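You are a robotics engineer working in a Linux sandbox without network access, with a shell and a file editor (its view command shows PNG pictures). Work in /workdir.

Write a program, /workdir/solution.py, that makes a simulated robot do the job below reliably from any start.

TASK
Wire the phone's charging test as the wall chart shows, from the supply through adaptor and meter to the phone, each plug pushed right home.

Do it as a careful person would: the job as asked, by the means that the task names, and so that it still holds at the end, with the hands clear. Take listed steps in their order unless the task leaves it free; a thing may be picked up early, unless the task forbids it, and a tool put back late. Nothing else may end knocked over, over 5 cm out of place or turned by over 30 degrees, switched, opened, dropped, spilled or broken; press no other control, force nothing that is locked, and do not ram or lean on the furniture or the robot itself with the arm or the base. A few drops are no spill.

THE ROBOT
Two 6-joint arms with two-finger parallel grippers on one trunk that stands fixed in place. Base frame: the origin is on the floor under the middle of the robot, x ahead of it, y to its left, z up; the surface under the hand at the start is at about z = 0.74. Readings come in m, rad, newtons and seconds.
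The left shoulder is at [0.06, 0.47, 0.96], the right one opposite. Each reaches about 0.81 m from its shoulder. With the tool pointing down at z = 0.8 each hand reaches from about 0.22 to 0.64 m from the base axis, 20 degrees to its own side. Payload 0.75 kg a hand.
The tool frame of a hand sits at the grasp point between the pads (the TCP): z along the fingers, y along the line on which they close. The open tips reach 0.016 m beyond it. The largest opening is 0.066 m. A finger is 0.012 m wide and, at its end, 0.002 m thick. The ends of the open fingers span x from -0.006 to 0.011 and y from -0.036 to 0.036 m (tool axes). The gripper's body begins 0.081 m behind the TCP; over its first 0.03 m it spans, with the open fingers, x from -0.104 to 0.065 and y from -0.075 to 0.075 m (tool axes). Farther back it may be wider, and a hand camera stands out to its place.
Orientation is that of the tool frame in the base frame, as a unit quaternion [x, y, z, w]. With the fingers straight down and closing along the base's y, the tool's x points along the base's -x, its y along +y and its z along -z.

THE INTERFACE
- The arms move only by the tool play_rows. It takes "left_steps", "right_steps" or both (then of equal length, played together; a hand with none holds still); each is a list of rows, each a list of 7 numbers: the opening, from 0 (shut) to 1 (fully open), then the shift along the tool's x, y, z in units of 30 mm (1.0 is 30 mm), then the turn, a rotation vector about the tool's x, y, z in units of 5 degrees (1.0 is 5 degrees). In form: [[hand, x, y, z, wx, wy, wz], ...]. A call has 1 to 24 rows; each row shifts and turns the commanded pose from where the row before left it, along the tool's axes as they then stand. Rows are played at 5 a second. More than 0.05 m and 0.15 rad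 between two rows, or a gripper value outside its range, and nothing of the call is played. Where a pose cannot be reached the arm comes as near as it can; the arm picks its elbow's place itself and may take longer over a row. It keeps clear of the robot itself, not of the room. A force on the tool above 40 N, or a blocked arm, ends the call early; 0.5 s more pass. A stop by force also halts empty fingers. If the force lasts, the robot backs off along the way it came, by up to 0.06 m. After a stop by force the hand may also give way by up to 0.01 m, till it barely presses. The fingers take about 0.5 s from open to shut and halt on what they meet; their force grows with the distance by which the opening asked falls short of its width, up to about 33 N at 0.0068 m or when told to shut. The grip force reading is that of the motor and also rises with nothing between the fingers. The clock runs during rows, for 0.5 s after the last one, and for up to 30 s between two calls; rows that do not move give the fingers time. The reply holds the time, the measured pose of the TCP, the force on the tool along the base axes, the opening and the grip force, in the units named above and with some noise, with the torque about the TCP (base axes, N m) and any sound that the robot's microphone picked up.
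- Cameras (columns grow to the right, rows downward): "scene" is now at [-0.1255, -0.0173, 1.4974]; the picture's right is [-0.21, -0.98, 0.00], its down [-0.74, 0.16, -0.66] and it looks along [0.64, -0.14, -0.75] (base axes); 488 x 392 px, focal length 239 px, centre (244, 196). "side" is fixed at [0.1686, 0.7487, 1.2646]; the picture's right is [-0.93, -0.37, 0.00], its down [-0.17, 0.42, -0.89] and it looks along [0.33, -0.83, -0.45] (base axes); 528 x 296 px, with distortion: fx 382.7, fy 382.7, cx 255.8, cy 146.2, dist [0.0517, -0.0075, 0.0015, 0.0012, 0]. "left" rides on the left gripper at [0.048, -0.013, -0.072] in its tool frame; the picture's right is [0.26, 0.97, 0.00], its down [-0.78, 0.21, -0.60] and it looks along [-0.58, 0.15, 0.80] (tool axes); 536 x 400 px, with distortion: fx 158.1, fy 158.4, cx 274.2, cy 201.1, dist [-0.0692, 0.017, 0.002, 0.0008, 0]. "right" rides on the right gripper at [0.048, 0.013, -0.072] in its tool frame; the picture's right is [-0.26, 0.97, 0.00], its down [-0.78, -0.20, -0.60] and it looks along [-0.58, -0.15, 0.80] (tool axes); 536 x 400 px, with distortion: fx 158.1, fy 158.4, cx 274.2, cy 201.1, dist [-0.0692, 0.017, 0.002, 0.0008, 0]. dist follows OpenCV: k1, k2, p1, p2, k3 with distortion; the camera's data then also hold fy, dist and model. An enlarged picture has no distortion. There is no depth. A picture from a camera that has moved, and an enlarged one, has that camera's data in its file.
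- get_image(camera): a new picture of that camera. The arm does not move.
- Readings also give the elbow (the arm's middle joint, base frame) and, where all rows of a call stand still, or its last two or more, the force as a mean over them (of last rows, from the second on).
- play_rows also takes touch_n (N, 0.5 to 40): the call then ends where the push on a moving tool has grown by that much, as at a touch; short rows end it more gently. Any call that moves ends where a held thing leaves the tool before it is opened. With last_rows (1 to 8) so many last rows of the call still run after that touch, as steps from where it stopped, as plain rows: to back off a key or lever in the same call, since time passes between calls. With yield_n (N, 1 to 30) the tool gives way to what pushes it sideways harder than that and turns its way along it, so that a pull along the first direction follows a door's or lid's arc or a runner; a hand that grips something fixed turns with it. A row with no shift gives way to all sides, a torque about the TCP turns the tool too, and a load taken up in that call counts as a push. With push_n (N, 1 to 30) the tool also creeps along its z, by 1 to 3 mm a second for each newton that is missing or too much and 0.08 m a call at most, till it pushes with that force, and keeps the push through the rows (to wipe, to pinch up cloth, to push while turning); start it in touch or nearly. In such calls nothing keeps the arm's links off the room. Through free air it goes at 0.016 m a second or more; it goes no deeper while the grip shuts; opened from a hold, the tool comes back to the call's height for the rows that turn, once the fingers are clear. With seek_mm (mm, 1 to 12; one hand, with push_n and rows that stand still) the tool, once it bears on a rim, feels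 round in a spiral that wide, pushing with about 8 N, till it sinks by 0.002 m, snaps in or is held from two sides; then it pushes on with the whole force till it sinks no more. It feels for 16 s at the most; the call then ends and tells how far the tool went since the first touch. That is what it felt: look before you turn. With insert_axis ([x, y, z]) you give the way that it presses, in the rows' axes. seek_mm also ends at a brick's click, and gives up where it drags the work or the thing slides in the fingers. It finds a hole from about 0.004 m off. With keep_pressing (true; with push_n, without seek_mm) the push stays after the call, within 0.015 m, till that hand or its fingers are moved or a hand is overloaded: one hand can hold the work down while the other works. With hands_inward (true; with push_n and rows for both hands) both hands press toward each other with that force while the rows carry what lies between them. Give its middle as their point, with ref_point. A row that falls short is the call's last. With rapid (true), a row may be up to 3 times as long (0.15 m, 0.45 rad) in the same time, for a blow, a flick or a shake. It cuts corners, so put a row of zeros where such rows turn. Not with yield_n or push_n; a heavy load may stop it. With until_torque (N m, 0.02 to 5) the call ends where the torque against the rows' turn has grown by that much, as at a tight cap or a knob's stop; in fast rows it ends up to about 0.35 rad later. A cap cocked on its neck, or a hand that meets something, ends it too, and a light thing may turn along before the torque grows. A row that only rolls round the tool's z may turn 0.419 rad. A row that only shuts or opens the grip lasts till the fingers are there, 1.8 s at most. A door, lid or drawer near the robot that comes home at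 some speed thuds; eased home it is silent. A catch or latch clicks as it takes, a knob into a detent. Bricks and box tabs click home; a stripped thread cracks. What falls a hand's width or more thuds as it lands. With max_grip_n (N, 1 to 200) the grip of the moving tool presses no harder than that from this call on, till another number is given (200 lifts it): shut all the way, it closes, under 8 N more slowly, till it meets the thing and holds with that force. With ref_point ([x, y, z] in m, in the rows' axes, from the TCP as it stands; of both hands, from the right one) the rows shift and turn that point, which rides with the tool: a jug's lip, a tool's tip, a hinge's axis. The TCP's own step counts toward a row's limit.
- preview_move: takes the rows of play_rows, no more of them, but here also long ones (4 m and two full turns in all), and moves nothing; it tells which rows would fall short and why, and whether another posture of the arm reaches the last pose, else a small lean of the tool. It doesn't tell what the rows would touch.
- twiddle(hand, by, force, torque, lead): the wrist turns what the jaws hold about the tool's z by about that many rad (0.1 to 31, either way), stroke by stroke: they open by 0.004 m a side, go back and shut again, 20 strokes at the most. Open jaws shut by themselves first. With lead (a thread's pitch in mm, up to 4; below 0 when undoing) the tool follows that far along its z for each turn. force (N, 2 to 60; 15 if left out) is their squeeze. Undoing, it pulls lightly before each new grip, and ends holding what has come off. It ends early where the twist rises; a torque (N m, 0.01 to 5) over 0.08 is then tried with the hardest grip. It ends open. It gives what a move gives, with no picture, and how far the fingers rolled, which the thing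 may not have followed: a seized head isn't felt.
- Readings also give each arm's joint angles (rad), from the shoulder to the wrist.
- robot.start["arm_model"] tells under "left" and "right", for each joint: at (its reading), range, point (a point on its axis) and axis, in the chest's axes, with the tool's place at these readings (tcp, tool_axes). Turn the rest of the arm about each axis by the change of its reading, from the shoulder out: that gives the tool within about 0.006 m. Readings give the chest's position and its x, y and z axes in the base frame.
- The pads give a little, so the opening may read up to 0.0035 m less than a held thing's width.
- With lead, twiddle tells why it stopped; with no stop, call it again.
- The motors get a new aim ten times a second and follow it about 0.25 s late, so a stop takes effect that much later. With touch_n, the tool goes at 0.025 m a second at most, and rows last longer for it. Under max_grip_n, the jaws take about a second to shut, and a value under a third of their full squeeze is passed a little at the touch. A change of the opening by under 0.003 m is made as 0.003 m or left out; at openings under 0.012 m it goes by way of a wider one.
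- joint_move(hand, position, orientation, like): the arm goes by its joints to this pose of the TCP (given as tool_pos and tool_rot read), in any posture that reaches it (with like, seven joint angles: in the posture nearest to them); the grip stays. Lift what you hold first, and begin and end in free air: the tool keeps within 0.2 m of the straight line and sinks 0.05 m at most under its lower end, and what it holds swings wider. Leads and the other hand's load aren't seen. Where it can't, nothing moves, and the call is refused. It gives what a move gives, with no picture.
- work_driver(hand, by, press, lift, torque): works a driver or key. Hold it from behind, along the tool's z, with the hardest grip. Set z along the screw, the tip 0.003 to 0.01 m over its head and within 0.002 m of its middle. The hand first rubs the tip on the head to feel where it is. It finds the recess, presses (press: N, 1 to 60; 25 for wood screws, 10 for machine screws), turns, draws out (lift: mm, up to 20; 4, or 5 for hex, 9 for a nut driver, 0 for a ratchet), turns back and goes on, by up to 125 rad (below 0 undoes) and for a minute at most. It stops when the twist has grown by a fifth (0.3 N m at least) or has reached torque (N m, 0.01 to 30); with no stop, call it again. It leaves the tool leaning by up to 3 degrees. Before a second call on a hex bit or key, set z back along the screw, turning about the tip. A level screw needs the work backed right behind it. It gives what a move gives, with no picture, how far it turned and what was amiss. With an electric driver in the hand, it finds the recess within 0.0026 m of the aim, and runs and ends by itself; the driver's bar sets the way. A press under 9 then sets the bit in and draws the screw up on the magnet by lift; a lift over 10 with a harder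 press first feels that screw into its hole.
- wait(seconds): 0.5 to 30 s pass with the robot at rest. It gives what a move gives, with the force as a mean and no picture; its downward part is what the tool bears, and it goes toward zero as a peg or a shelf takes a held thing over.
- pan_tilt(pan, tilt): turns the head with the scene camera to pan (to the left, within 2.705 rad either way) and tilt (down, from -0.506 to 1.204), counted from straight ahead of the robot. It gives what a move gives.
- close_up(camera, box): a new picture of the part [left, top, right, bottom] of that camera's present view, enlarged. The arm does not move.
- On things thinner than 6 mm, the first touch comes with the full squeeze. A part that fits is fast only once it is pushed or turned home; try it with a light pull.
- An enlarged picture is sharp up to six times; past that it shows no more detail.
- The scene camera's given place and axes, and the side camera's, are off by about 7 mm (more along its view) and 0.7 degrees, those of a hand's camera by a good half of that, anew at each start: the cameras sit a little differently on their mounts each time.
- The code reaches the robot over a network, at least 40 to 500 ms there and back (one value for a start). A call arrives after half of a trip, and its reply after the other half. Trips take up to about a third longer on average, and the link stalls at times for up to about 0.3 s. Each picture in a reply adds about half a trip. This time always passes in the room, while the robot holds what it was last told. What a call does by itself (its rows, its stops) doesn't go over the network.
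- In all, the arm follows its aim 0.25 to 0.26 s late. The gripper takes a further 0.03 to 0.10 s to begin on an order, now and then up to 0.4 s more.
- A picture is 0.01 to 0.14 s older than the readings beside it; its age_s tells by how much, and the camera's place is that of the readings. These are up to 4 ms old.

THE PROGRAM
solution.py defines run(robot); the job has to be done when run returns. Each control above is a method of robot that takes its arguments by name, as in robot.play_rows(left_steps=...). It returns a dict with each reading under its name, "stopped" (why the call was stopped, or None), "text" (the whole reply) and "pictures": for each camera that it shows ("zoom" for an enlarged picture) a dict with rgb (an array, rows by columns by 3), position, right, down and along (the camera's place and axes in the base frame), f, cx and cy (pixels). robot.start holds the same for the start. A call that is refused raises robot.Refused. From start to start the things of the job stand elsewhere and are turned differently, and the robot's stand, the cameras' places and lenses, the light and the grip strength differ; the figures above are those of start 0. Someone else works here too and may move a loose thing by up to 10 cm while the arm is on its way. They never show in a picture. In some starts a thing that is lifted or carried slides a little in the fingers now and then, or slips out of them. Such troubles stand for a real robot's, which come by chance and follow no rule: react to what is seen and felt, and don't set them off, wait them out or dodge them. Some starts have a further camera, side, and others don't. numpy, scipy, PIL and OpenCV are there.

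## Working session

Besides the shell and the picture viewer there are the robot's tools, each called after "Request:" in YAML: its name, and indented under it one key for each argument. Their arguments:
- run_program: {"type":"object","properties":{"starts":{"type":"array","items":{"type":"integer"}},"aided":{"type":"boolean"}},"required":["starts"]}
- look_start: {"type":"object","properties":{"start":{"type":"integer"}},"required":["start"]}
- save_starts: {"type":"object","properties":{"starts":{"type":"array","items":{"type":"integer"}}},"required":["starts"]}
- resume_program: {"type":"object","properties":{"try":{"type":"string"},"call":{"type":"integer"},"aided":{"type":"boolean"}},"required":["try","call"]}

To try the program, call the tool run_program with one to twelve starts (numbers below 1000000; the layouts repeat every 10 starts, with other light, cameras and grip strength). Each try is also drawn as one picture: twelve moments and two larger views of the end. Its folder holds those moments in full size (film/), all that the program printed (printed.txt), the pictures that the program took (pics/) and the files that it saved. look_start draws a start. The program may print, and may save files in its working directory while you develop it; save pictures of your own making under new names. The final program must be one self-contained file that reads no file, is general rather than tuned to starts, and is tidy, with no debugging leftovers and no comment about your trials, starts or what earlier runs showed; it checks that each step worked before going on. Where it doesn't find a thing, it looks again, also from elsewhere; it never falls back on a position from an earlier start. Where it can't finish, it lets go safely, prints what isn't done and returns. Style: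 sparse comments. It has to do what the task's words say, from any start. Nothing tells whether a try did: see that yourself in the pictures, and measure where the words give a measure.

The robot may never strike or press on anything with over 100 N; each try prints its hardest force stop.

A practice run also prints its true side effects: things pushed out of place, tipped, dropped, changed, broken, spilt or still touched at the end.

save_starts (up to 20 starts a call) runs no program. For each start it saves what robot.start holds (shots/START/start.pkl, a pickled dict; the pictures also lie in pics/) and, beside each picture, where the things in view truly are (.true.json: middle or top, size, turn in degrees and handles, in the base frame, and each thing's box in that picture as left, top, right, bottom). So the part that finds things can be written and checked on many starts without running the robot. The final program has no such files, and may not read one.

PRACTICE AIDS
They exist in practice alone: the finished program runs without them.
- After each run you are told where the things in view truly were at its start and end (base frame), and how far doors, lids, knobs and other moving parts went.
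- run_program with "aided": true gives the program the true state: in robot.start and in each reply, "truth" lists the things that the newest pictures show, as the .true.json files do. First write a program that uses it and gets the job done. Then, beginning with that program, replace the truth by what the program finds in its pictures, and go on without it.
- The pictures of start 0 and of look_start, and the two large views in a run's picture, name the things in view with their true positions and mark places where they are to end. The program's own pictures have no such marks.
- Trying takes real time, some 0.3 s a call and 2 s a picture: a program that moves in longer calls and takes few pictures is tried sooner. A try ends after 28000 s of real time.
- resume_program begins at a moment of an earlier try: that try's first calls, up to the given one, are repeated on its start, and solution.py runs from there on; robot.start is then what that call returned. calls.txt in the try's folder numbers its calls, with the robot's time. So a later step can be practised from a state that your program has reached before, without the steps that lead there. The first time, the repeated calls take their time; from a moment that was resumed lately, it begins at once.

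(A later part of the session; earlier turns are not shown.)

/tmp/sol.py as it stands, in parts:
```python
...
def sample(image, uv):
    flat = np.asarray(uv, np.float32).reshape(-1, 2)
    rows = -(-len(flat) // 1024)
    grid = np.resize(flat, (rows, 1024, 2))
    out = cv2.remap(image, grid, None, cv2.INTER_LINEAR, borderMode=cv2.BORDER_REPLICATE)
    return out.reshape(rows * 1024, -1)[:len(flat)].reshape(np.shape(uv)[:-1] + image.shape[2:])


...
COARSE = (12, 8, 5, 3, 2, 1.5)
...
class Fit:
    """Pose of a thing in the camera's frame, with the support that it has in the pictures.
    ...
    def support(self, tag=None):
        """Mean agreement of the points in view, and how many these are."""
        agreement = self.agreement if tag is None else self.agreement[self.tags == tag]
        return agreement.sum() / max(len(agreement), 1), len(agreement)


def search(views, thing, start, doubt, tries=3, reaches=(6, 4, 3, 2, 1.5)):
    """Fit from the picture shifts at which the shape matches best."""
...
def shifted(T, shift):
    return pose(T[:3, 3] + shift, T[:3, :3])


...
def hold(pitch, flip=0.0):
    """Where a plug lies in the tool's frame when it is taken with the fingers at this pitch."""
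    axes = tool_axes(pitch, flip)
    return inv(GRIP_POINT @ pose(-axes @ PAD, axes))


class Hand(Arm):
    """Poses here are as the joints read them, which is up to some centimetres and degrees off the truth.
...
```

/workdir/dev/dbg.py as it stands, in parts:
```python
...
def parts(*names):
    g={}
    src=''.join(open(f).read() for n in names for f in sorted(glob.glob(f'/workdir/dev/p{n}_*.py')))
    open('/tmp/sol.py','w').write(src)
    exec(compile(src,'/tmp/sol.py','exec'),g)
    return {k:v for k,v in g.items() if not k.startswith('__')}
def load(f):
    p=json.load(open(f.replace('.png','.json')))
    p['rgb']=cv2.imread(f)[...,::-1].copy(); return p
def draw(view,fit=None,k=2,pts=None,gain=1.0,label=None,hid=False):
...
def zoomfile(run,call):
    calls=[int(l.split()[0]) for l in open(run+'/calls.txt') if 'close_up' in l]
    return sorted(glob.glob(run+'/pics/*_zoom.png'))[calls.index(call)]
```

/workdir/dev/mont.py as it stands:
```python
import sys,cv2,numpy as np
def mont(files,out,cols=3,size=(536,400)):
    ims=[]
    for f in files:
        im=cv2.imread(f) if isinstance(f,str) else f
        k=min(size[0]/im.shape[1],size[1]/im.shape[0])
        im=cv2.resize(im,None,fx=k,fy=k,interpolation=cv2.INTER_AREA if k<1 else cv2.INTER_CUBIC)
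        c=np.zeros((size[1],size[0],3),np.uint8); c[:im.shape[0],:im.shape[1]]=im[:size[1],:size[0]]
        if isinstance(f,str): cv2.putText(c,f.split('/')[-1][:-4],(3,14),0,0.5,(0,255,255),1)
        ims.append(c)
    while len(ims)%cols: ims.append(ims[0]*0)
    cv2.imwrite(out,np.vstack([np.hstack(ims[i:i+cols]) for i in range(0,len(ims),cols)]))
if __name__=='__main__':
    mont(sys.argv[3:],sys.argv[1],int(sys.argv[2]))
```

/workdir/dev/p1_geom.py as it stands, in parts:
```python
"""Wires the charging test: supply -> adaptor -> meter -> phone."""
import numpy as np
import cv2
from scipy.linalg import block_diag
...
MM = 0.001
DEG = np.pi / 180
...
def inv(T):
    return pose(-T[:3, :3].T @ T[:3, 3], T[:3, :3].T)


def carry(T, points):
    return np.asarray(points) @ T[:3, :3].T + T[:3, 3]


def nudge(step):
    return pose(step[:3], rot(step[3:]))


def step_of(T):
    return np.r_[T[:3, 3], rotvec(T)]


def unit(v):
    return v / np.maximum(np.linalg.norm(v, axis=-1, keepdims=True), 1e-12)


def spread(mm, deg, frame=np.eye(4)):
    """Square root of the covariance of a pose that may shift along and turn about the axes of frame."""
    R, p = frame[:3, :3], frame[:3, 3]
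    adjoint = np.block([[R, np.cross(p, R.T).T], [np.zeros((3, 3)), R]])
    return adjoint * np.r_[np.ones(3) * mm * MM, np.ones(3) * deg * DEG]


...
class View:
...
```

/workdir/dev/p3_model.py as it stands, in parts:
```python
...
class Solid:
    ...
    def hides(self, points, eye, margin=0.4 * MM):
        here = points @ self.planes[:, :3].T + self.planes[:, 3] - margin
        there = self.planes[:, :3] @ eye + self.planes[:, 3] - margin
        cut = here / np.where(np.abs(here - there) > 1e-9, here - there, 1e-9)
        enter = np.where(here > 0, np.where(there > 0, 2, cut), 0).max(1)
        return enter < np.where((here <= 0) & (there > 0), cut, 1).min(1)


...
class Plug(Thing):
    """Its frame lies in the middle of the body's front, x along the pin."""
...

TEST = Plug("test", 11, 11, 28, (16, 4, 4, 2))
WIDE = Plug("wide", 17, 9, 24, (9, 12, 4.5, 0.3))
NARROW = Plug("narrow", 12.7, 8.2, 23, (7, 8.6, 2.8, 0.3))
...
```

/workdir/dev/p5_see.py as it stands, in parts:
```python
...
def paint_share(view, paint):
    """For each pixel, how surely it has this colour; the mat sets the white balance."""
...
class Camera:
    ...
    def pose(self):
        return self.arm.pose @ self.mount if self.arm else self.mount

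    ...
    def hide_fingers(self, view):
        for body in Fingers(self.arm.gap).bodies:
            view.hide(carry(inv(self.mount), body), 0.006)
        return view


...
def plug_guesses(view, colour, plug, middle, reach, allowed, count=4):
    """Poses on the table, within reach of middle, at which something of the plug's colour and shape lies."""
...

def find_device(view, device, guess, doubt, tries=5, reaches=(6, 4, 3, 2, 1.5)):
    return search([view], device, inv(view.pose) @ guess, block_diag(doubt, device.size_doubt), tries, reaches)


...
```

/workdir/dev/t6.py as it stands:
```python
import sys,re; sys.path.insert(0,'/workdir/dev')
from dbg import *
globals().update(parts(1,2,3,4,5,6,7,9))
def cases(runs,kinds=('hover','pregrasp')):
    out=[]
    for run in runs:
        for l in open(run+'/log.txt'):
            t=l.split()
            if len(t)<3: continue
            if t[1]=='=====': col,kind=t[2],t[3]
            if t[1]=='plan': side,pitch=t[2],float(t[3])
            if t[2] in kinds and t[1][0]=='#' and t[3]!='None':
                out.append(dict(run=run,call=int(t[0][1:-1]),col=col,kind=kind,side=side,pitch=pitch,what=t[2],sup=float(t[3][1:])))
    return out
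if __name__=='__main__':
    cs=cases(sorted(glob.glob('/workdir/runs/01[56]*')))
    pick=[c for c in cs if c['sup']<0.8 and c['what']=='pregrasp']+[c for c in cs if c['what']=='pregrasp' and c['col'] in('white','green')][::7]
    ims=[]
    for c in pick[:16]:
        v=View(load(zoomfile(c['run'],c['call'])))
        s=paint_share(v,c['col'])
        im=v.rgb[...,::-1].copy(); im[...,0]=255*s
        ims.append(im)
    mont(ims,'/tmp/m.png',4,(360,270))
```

View /tmp/m.png

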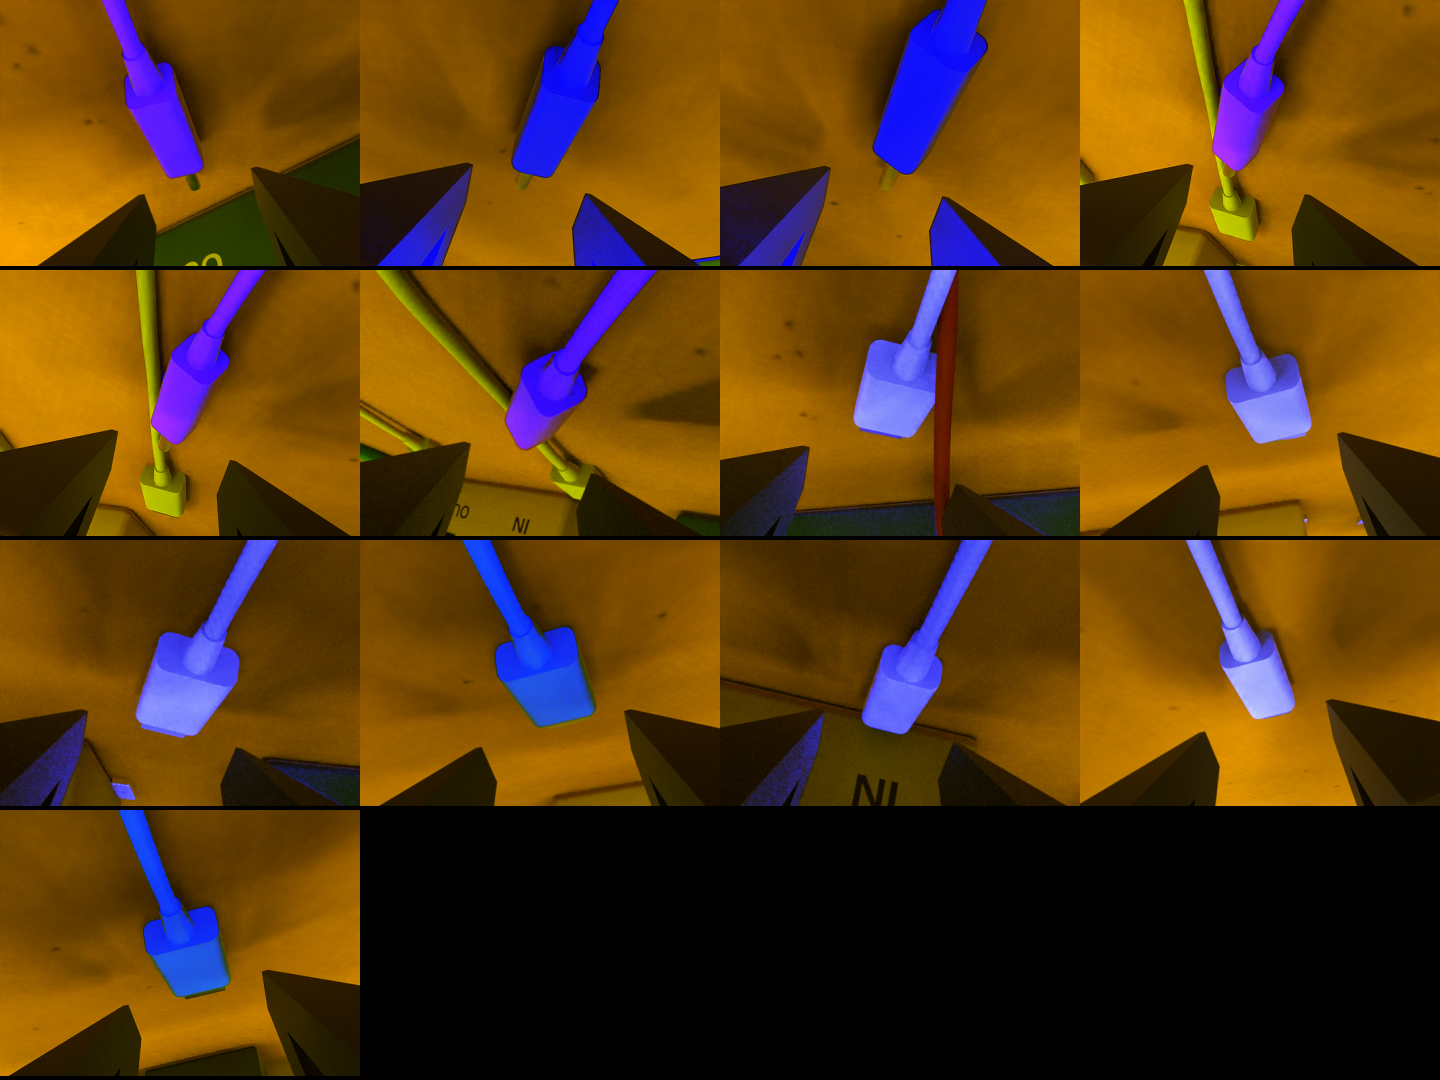

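```bash
cd /workdir; python3 - <<'E'
import re
p='dev/p3_model.py'; s=open(p).read()
s=s.replace('''TEST = Plug("test"''','''class Blot(Thing):
    """A plug's outline in a picture that is bright where it has the plug's colour."""

    def __init__(self, plug):
        self.plug = plug

    def edges(self, T):
        whole, eye = self.plug.edges(T), inv(T)[:3, 3]
        backed = self.plug.body.hides(2 * whole.at - eye, eye)
        whole = whole[(whole.tag == "body") | ((whole.tag == "sleeve") & ~backed)]
        whole.first[:] = -1
        return whole


TEST = Plug("test"''')
open(p,'w').write(s)
p='dev/p5_see.py'; s=open(p).read()
s=s.replace('''def find_device(''','''def find_plug(view, colour, plug, guess, doubt, rolls=(0, 22, -22, 45)):
    """Fits the plug's outline to its colour, then all its edges to the picture. Its cord may have rolled it."""
    blot = copy.copy(view)
    blot.tone = np.dstack([cv2.GaussianBlur(paint_share(view, colour), (0, 0), 1.0).astype(np.float32)] * 3)
    fits = []
    for roll in rolls:
        rough = search([blot], Blot(plug), inv(view.pose) @ guess @ nudge(roll * DEG * np.eye(6)[3]), doubt, 2, (20, 12, 8, 5, 3))
        fits.append(Fit([view], plug, rough.pose, 0.6 * doubt, (3, 2, 1.5, 1.5)))
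        if fits[-1].support()[0] > 0.86:
            break
    return max(fits, key=lambda fit: fit.support()[0])


def find_device(''')
open(p,'w').write(s)
p='dev/p1_geom.py'; s=open(p).read()
s=s.replace('import numpy as np\nimport cv2','import copy\n\nimport cv2\nimport numpy as np')
open(p,'w').write(s)
E
cat > dev/t7.py <<'E'
from t6 import *
import t6
cs=cases(sorted(glob.glob('/workdir/runs/01[56]*')))
st=pickle.load(open('/workdir/shots/13/start.pkl','rb'))
class R: start=st
hands={s:Hand(R,s) for s in('left','right')}
P=dict(test=TEST,wide=WIDE,narrow=NARROW)
ims=[];res=[]
for c in cs:
    h=hands[c['side']]; plug=P[c['kind']]
    mv=[m for m in pickle.load(open(c['run']+'/moves.pkl','rb')) if m['n']<c['call'] and m['side']==c['side']][-1]
    h.q=mv['q']; h.gap=float(mv['opening'])
    v=View(load(zoomfile(c['run'],c['call']))); v.pose=h.camera.pose; h.camera.hide_fingers(v)
    held=hold(c['pitch']*DEG); mid=pose(-plug.length/2*X); t=time.time()
    if c['what']=='hover':
        ly=shifted(h.pose@held@pose(0.012*X),-0.06*Z)
        gs=[g for _,g in plug_guesses(v,c['col'],plug,ly[:3,3],0.035,lambda p:True,1)]
    else:
        ly=h.pose@held@pose(-0.015*Z); gs=[ly]
    g=gs[0]
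    doubt=np.c_[spread(3,(7,6,8),mid),np.r_[10*MM*unit(carry(inv(g),v.pose[:3,3])),0,0,0]]
    f=find_plug(v,c['col'],plug,g,doubt)
    d=step_of(inv(ly)@v.pose@f.pose)
    res.append((c['what'],c['sup'],f.support()[0],time.time()-t))
    if c['sup']<0.8 or f.support()[0]<0.8 or (c['what']=='pregrasp' and np.abs(d[:3]).max()>4*MM):
        print(c['run'][-11:],c['call'],c['col'],c['kind'],c['what'],c['sup'],round(f.support()[0],2),(d[:3]/MM).round(1),(d[3:]/DEG).round(1))
        ims.append(draw(v,f,1))
r=np.array([x[1:] for x in res]); print(len(r),r.mean(0),r.min(0),r.max(0))
mont(ims[:16],'/tmp/m.png',4,(380,284))
E
cd dev; python3 t7.py
```

```text
015_start11 61 black test hover 0.919 0.77 [10.5  2.4 -7.2] [4.7 1.  0.2]
015_start11 64 black test pregrasp 0.866 0.68 [7.  2.  2.1] [-0.9  0.4  1.7]
015_start11 161 red test hover 0.743 0.91 [ 7.9 21.5 12.9] [-3.4 -4.4  4.8]
015_start11 164 red test pregrasp 0.778 0.87 [-0.1 -2.1  2.3] [ 0.4 -9.1  0.7]
015_start11 166 red test pregrasp 0.858 0.86 [2.3 1.8 6.5] [-0.3 -2.2  0.7]
015_start11 248 white narrow pregrasp 0.895 0.9 [5.8 3.  4.3] [0.5 0.2 0.5]
015_start11 282 green wide pregrasp 0.913 0.91 [0.6 5.1 2.7] [1.1 0.7 0.1]
015_start11 284 green wide pregrasp 0.869 0.79 [ 6.  -0.   2.8] [ 0.6 -0.9  1. ]
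015_start11 318 green narrow pregrasp 0.865 0.86 [5.1 2.  3.4] [ 0.8 -0.1  0.3]
015_start12 26 black test pregrasp 0.892 0.61 [-6.8  0.8  4.9] [-1.2 -1.5  4.3]
015_start12 84 black test pregrasp 0.871 0.88 [-7.1  0.7  6.6] [-4.  -0.  -0.1]
015_start12 131 red test pregrasp 0.902 0.9 [-10.5  -0.7   4.4] [-3.2  0.1 -0.3]
015_start12 169 red test pregrasp 0.891 0.72 [-5.8  5.   0.5] [ 6.6 -5.3 -0.9]
015_start12 229 white wide pregrasp 0.906 0.91 [-8.7  3.1  3.1] [ 0.2 -0.3  0.4]
015_start12 269 white narrow pregrasp 0.882 0.88 [-8.2  1.8  2.6] [-0.4  0.2  0.1]
015_start12 348 white narrow pregrasp 0.882 0.88 [-8.5  0.8  3.2] [ 0.2 -0.3  0.3]
015_start12 424 green wide pregrasp 0.943 0.94 [ 5.5 -8.7  1.5] [0.4 0.2 0.1]
015_start12 463 green narrow pregrasp 0.897 0.9 [ 4.4 -8.2  2.2] [1.9 1.5 0.5]
016_start10 23 black test hover 0.772 0.9 [22.1  0.5  9.7] [ 6.9 -4.8 -2.9]
016_start10 26 black test pregrasp 0.732 0.94 [-10.7  -1.2   3.2] [-2.1 -5.2 -1.4]
016_start10 63 black test hover 0.653 0.95 [2.3 8.  1.9] [28.8 -0.6  2. ]
016_start10 66 black test pregrasp 0.551 0.65 [-14.4  -1.    2.9] [ 6.9 -6.5 -0.4]
016_start10 120 red test pregrasp 0.877 0.88 [ 1.8 -7.3  1.2] [-0.1 -0.  -0.4]
016_start10 155 red test hover 0.655 0.94 [-5.   5.2 -4.5] [23.5 -1.7  1.8]
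016_start10 158 red test pregrasp 0.609 0.91 [ 1.7 -5.2 -4.6] [31.8  0.2  1.2]
016_start10 160 red test pregrasp 0.587 0.93 [ 3.3 -1.  -4. ] [31.1 -3.3  0.3]
016_start10 198 white wide pregrasp 0.917 0.92 [-5.5 -0.4  4. ] [ 0.3 -0.2 -0. ]
016_start10 236 white narrow pregrasp 0.886 0.89 [-6.3 -1.   2.6] [-1.   0.2  0.5]
016_start10 290 green wide pregrasp 0.902 0.68 [-5.1 -0.4  2.4] [ 1.3 -1.4  1.3]
016_start10 292 green wide pregrasp 0.896 0.69 [-1.3 -2.8  2.5] [ 0.3 -2.6  0.8]
016_start10 327 green narrow pregrasp 0.865 0.7 [-4.8  2.1  4.7] [ 2.8 -2.1  1.8]
016_start10 329 green narrow pregrasp 0.871 0.69 [ 0.5 -2.9  1.2] [ 0.5 -3.9  1.6]
016_start12 26 black test pregrasp 0.892 0.75 [-9.3  2.8 -1.4] [0.7 7.7 5.3]
016_start12 64 black test pregrasp 0.869 0.74 [-7.8 -2.3  2.7] [-5.6 -1.9 -1.7]
016_start12 102 red test pregrasp 0.908 0.91 [-8.2 -0.   5.1] [-2.5 -0.1 -0.3]
016_start12 140 red test hover 0.625 0.9 [-5.3  4.9  3.3] [43.8 -2.2  0.4]
016_start12 143 red test pregrasp 0.581 0.86 [-4.6  0.4 -1. ] [49.3  2.5 -0.1]
016_start12 184 white wide pregrasp 0.892 0.89 [-9.8  2.1  2.1] [0.3 0.1 0.1]
016_start12 239 white wide pregrasp 0.901 0.9 [-7.1  1.8  4.8] [0.3 0.1 0.2]
016_start12 276 white narrow pregrasp 0.88 0.88 [-8.1  1.4  5.1] [-0.2  0.1  0.3]
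016_start12 329 white narrow pregrasp 0.873 0.87 [-8.   1.   4.6] [0.5 0.1 0.1]
016_start12 381 green wide pregrasp 0.931 0.93 [ 4.  -7.6  2.5] [0.6 0.3 0.2]
016_start12 418 green narrow pregrasp 0.894 0.89 [ 3.3 -9.4  3.2] [2.1 1.1 0.7]
016_start12 440 green narrow pregrasp 0.922 0.92 [ 4.5 -7.3  1.2] [0.2 0.8 0.4]
016_start13 38 red test pregrasp 0.912 0.77 [-5.7  0.7  3.8] [-3.4 -1.2 -0. ]
016_start13 74 red test pregrasp 0.908 0.9 [-7.   4.1  4. ] [-2.7  0.2 -0.2]
016_start13 76 red test pregrasp 0.904 0.9 [-6.5  0.   3.4] [-0.4  0.2  0.2]
016_start13 112 white wide pregrasp 0.679 0.86 [-5.1 -1.4 -5.6] [-2.5  0.8  0.6]
016_start13 128 white wide pregrasp 0.915 0.91 [-6.6  1.9  3.6] [ 0.7 -1.9 -3.2]
016_start13 130 white wide pregrasp 0.931 0.93 [-8.   1.   2.3] [-0.4  0.7 -1.7]
016_start13 212 green wide pregrasp 0.843 0.76 [-4.6 -1.3  2. ] [1.7 0.1 0.2]
016_start13 246 green narrow pregrasp 0.881 0.62 [-1.1 -3.8  0.2] [ 2.7 -2.6  1.4]
016_start13 248 green narrow pregrasp 0.843 0.71 [-1.1 -2.3 -1.7] [ 0.9 -2.8  1. ]
016_start14 23 black test hover 0.86 0.67 [ 2.9 17.2 -1.5] [ 0.4 -8.1  1.5]
016_start14 26 black test pregrasp 0.883 0.88 [-3.7  6.6  4.6] [-1.4  0.3  0.2]
016_start14 62 black test pregrasp 0.849 0.86 [-4.2  4.2  4.9] [-5.   0.6 -0.1]
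016_start14 121 red test pregrasp 0.867 0.87 [-7.4  5.5  3.5] [-4.5  1.   0.2]
016_start14 161 red test pregrasp 0.92 0.92 [-6.4  9.   0.2] [0.  1.7 0.2]
016_start14 199 white wide pregrasp 0.945 0.95 [-2.4  6.5  4.4] [-0.2  0.   0.2]
016_start14 246 white wide pregrasp 0.933 0.93 [-2.1  7.2  2.5] [0.5 0.5 0.5]
016_start14 286 white narrow pregrasp 0.918 0.92 [ 4.8  2.8 -2.7] [-0.5 -0.   0.1]
016_start14 365 green narrow pregrasp 0.898 0.9 [4.3 5.  1.6] [0.9 0.1 0.3]
118 [0.88 0.88 0.48] [0.55 0.61 0.2 ] [0.96 0.96 1.15]
```

View /tmp/m.png

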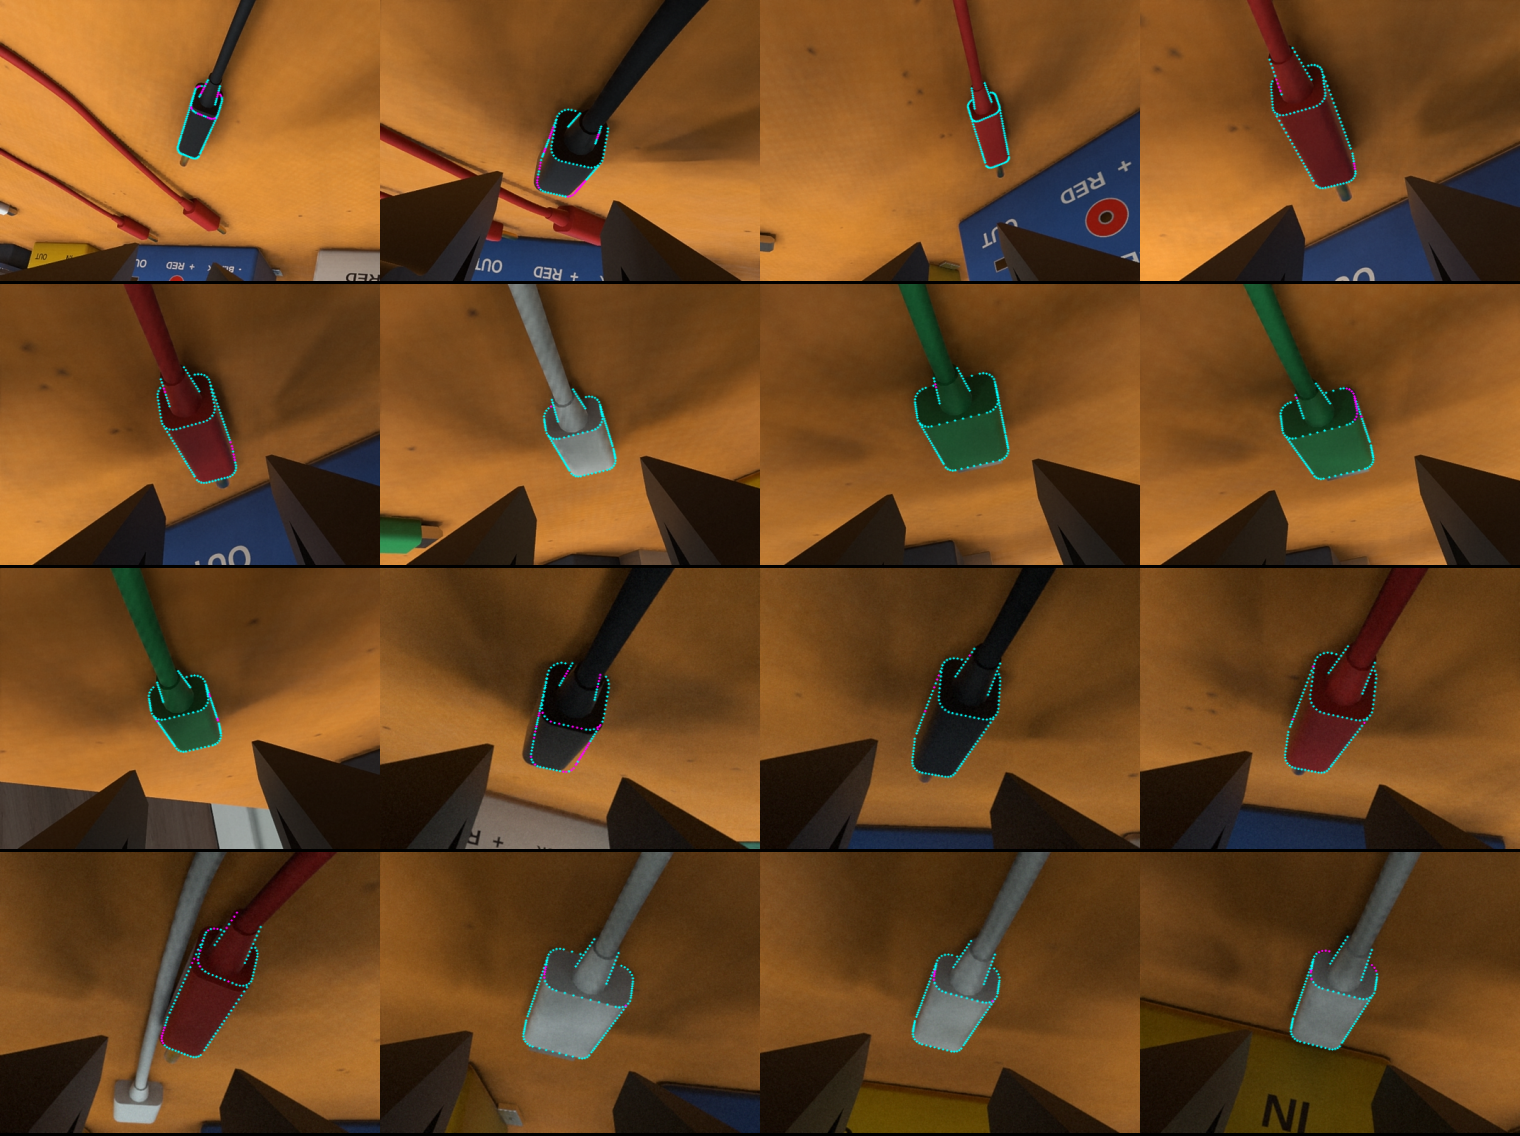

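```bash
cd /workdir; python3 - <<'E'
p='dev/p5_see.py'; s=open(p).read()
s=s.replace('''        fits.append(Fit([view], plug, rough.pose, 0.6 * doubt, (3, 2, 1.5, 1.5)))
        if fits[-1].support()[0] > 0.86:
''','''        fits += [Fit([view], plug, rough.pose, doubt, reaches) for reaches in (COARSE, COARSE[2:])]
        if max(fit.support()[0] for fit in fits) > 0.86:
''')
open(p,'w').write(s)
p='dev/t7.py'; s=open(p).read()
s=s.replace("if c['sup']<0.8 or f.support()[0]<0.8 or (c['what']=='pregrasp' and np.abs(d[:3]).max()>4*MM):","if f.support()[0]<0.84:")
open(p,'w').write(s)
E
cd dev; python3 t7.py
```

```text
015_start12 166 red test hover 0.83 0.84 [-8.8 -3.6 -1.2] [ 8.7 -0.3  0.3]
016_start10 66 black test pregrasp 0.551 0.64 [-14.4  -0.9   2.8] [ 8.2 -6.5 -0.3]
016_start10 122 red test pregrasp 0.834 0.83 [-0.8 -1.6  1.4] [-0.5  0.3 -0. ]
016_start12 99 red test hover 0.828 0.84 [-6.3  4.8  1.2] [ 3.1 -1.4  0.8]
016_start14 118 red test hover 0.827 0.84 [2.6 0.  9.4] [ 4.6 -2.8 -0.4]
118 [0.88 0.9  0.55] [0.55 0.64 0.24] [0.96 0.96 1.47]
```

View /tmp/m.png

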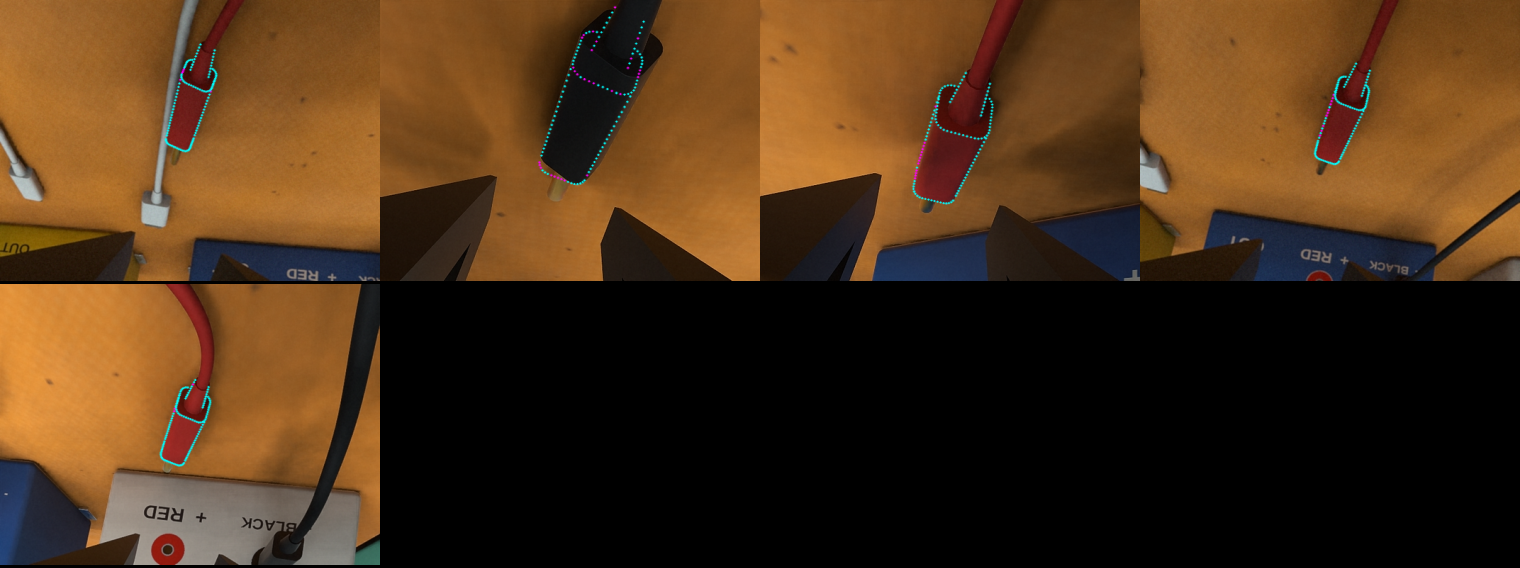

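```bash
cd /workdir; grep -h TEXT runs/01[0-6]*/log.txt | cut -d' ' -f3- | cut -c1-150 | sed 's/[0-9.]\+/N/g' | sort | uniq -c | sort -rn | head -20; grep -E "device|SETBACK" runs/016_start12/log.txt | awk '{n=substr($1,2)+0} n>=425&&n<=450' | cut -c1-150; cd runs/016_start12; python3 /workdir/dev/mont.py /tmp/m.png 2 $(grep -E "device" log.txt | awk '{n=substr($1,2)+0} n>=424&&n<=449{printf "s%03d_device.jpg ", substr($2,2)}')
```

```text
     82 TEXT ['stops so far: N, the hardest at N N']
     44 (heard: snap)
      2 TEXT ['stops so far: N, the hardest at N N', 'stopped in row N (left hand): the force on the tool passed its limit at N N (the readings are from aft
      2 (the right tool went since the first touch: [N, -N, -N] stopped in row N (right hand): the force on the tool passed its limit at N N (
      2 (stopped in row N (left hand): the force on the tool passed its limit at N N (the readings are from after the stop); the commanded pose is now the me
      1 TEXT ['stops so far: N, the hardest at N N', 'stopped in row N (right hand): the force on the tool passed its limit at N N (the readings are from a
      1 (the right tool went since the first touch: [N, N, N] stopped in row N (right hand): the force on the tool passed its limit at N N (the
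      1 (the right tool went since the first touch: [N, -N, N] stopped in row N (right hand): it sank and bears again, or is held from two side
      1 (heard: pop)
[427] #273 device (0.259 74) [1.41 -0.84 1.01] [0.258 0.381 0.532] (0.343 4) [-0.013 0.001 -0.010]
[431] SETBACK the phone is not seen from the hand
[446] #279 device (0.638 126) [1.15 -1.08 3.15] [-0.234 -0.197 0.031] (0.477 28) [0.049 -0.043 -0.027]
[449] #281 device (0.387 80) [3.35 -3.38 -0.53] [0.301 -0.771 -0.700] (0.707 12) [-0.007 0.016 -0.056]
```

View /tmp/m.png

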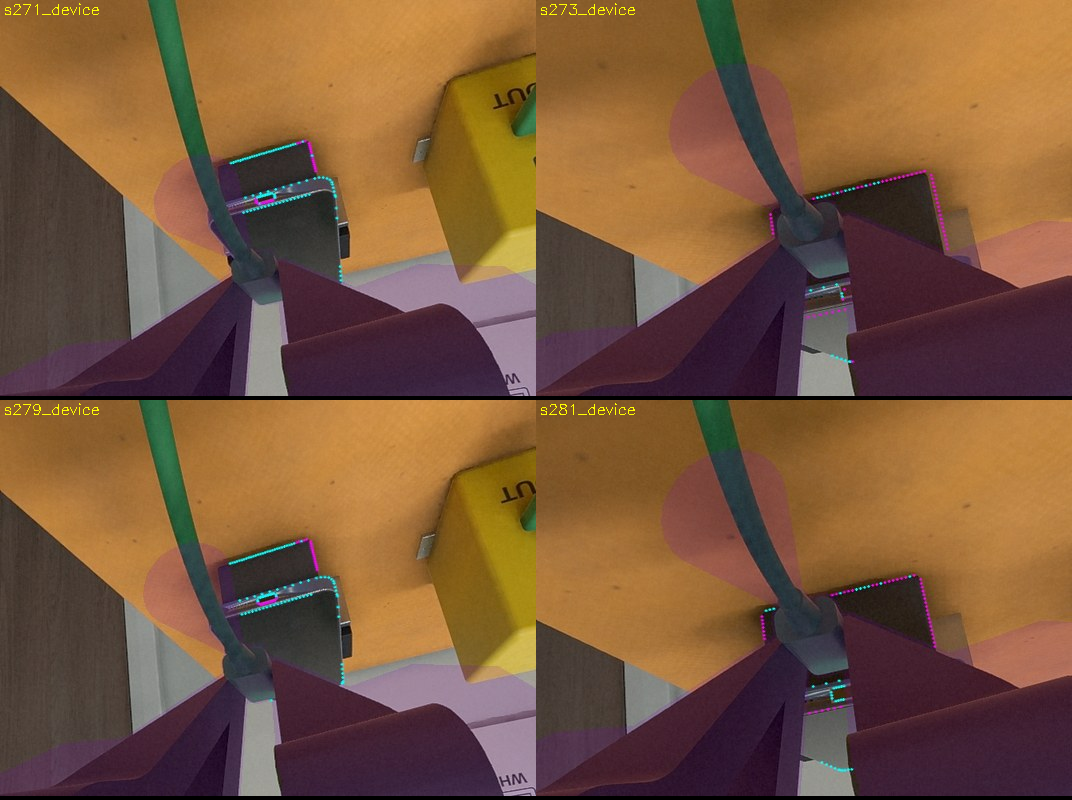

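```bash
cd /workdir; for r in runs/01[56]*; do echo -n "$r: "; awk '/=====/{on=($5=="phone")} on&&$3=="device"{printf "%s/%s ", substr($4,2,4), $5}' $r/log.txt | cut -c1-200; echo; done; L=""; for r in runs/01[56]*; do L="$L $(awk -v r=$r '/=====/{on=($5=="phone")} on&&$3=="device"{k=substr($2,2); a[n++]=k} END{printf "%s/s%03d_device.jpg", r, a[n-4]}' $r/log.txt)"; done; python3 dev/mont.py /tmp/m.png 3 $L
```

```text
runs/015_start11: 0.55/131) 0.43/88) 0.42/78) 0.43/91) 0.50/78) 0.43/86) 0.41/94) 0.34/78) 0.48/80) 0.40/71) 0.41/70) 0.47/69) 0.51/62) 0.54/63) 0.55/69) 

runs/015_start12: 0.62/123) 0.50/39) 0.45/51) 0.49/59) 0.43/55) 0.48/55) 0.47/56) 0.48/60) 0.51/54) 0.54/59) 0.46/64) 0.47/61) 0.55/62) 0.53/61) 0.53/61) 0.53/63) 0.49/55) 0.48/58) 0.47/65) 0.50/59) 0.45/58) 0.46/59) 0

runs/016_start10: 0.62/105) 0.50/74) 0.47/90) 0.48/99) 0.45/99) 0.41/99) 0.52/90) 0.52/90) 0.51/88) 0.52/87) 

runs/016_start12: 0.62/119) 0.25/74) 0.63/126) 0.38/80) 0.31/82) 0.41/85) 0.42/84) 0.47/83) 0.48/83) 0.49/75) 0.47/74) 0.46/75) 

runs/016_start13: 0.6/100) 0.54/93) 0.49/101) 0.46/99) 0.47/91) 0.51/92) 0.47/83) 0.48/72) 

runs/016_start14: 0.58/84) 0.54/88) 0.48/101) 0.47/101) 0.45/90) 0.5/91) 0.46/100) 0.52/86) 0.54/82) 0.46/74) 
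```

View /tmp/m.png

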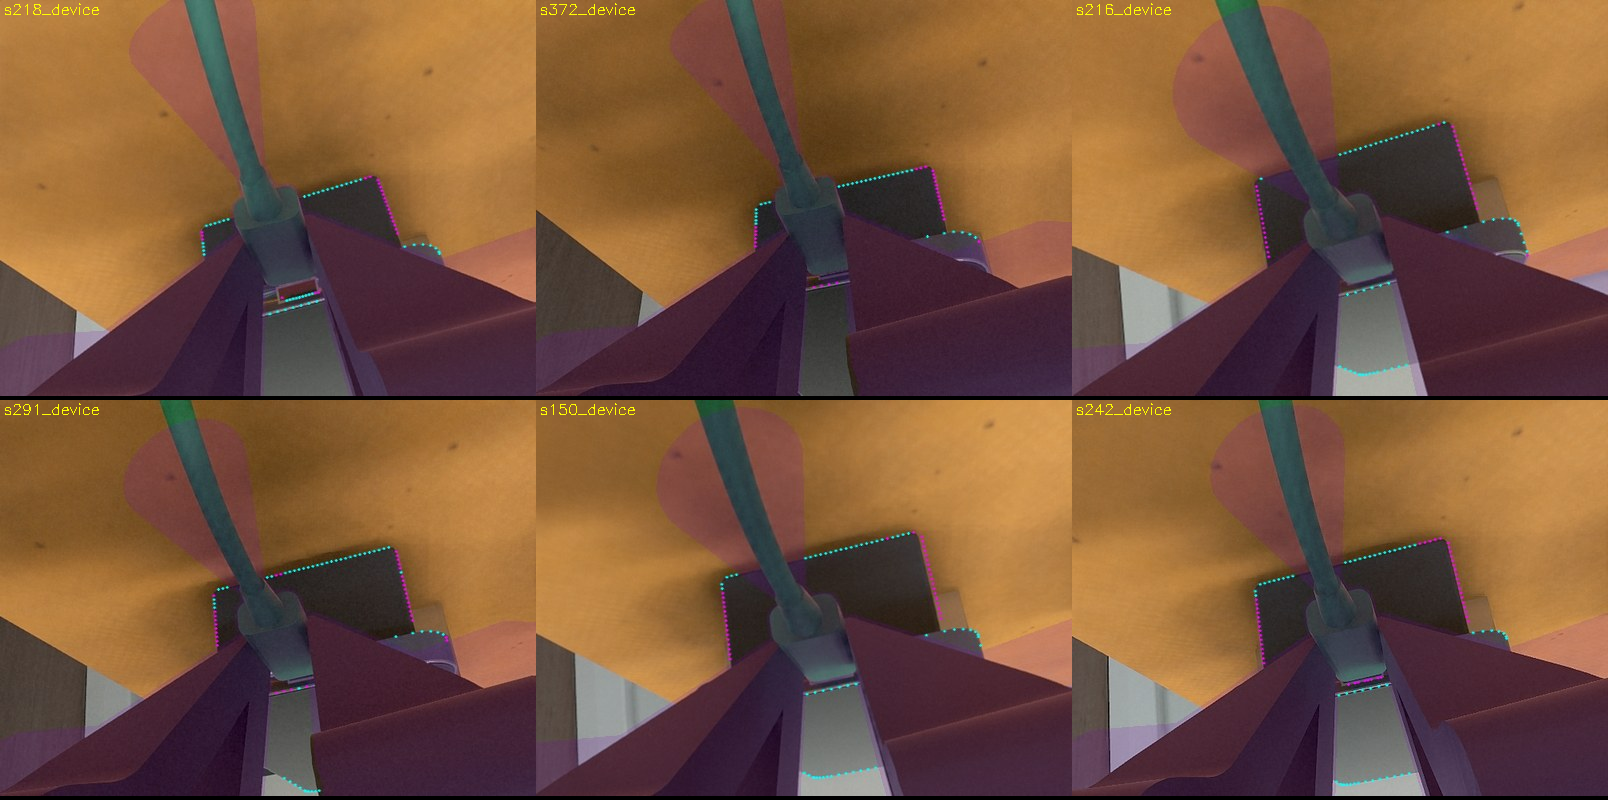

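```bash
cd /workdir; cat > /tmp/a.py <<'E'
import sys,re; sys.path.insert(0,'/workdir/dev')
from dbg import *
globals().update(parts(1,2,3))
P={'016_start10':(216,[(1448-1072,130),(1478-1072,215)],[(1350-1072,153),(1435-1072,126)],[(1257-1072,195),(1268-1072,250)]),
'016_start12':(291,[(399,560-400),(411,622-400)],[(300,571-400),(385,549-400)],[(214,610-400),(217,660-400)]),
'016_start13':(150,[(922-536,545-400),(938-536,620-400)],[(815-536,557-400),(905-536,535-400)],[(722-536,590-400),(729-536,655-400)]),
'016_start14':(242,[(1449-1072,550-400),(1466-1072,620-400)],[(1350-1072,561-400),(1435-1072,541-400)],[(1256-1072,600-400),(1262-1072,655-400)]),
'015_start11':(218,[(380,185),(398,235)],[(310,195),(365,179)],[(203,235),(205,255)]),
'015_start12':(372,[(934-536,175),(944-536,225)],[(845-536,186),(920-536,169)],[(756-536,215),(756-536,245)])}
for r,(k,*ls) in P.items():
    call=[int(l.split()[0][1:-1]) for l in open('runs/'+r+'/log.txt') if ' #%d '%k in l][0]
    v=View(load(zoomfile('runs/'+r,call))); out=[]
    for (a,b),sg in zip(ls,(1,1,-1)):
        a,b=np.array(a,float),np.array(b,float); u=unit(b-a); n=sg*np.array([u[1],-u[0]]); p=a+np.linspace(0,1,20)[:,None]*(b-a)
        out+=[sample(v.rgb.astype(np.float32),p+d*n).mean(0).round().astype(int) for d in(-3,2.5)]
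    print(r,*out)
E
python3 /tmp/a.py
```

```text
016_start10 [32 28 26] [66 48 33] [32 29 29] [58 36 18] [27 24 22] [53 37 23]
016_start12 [32 27 26] [87 55 25] [28 24 23] [51 31 15] [25 19 15] [71 43 17]
016_start13 [38 29 25] [104  67  32] [31 27 26] [59 37 18] [26 21 18] [76 48 22]
016_start14 [34 29 27] [96 62 29] [30 26 26] [56 35 13] [27 24 24] [81 52 25]
015_start11 [34 29 29] [93 57 24] [28 25 25] [60 37 16] [31 29 30] [77 50 27]
015_start12 [28 26 27] [86 53 22] [23 21 22] [52 32 15] [20 21 22] [67 41 17]
```

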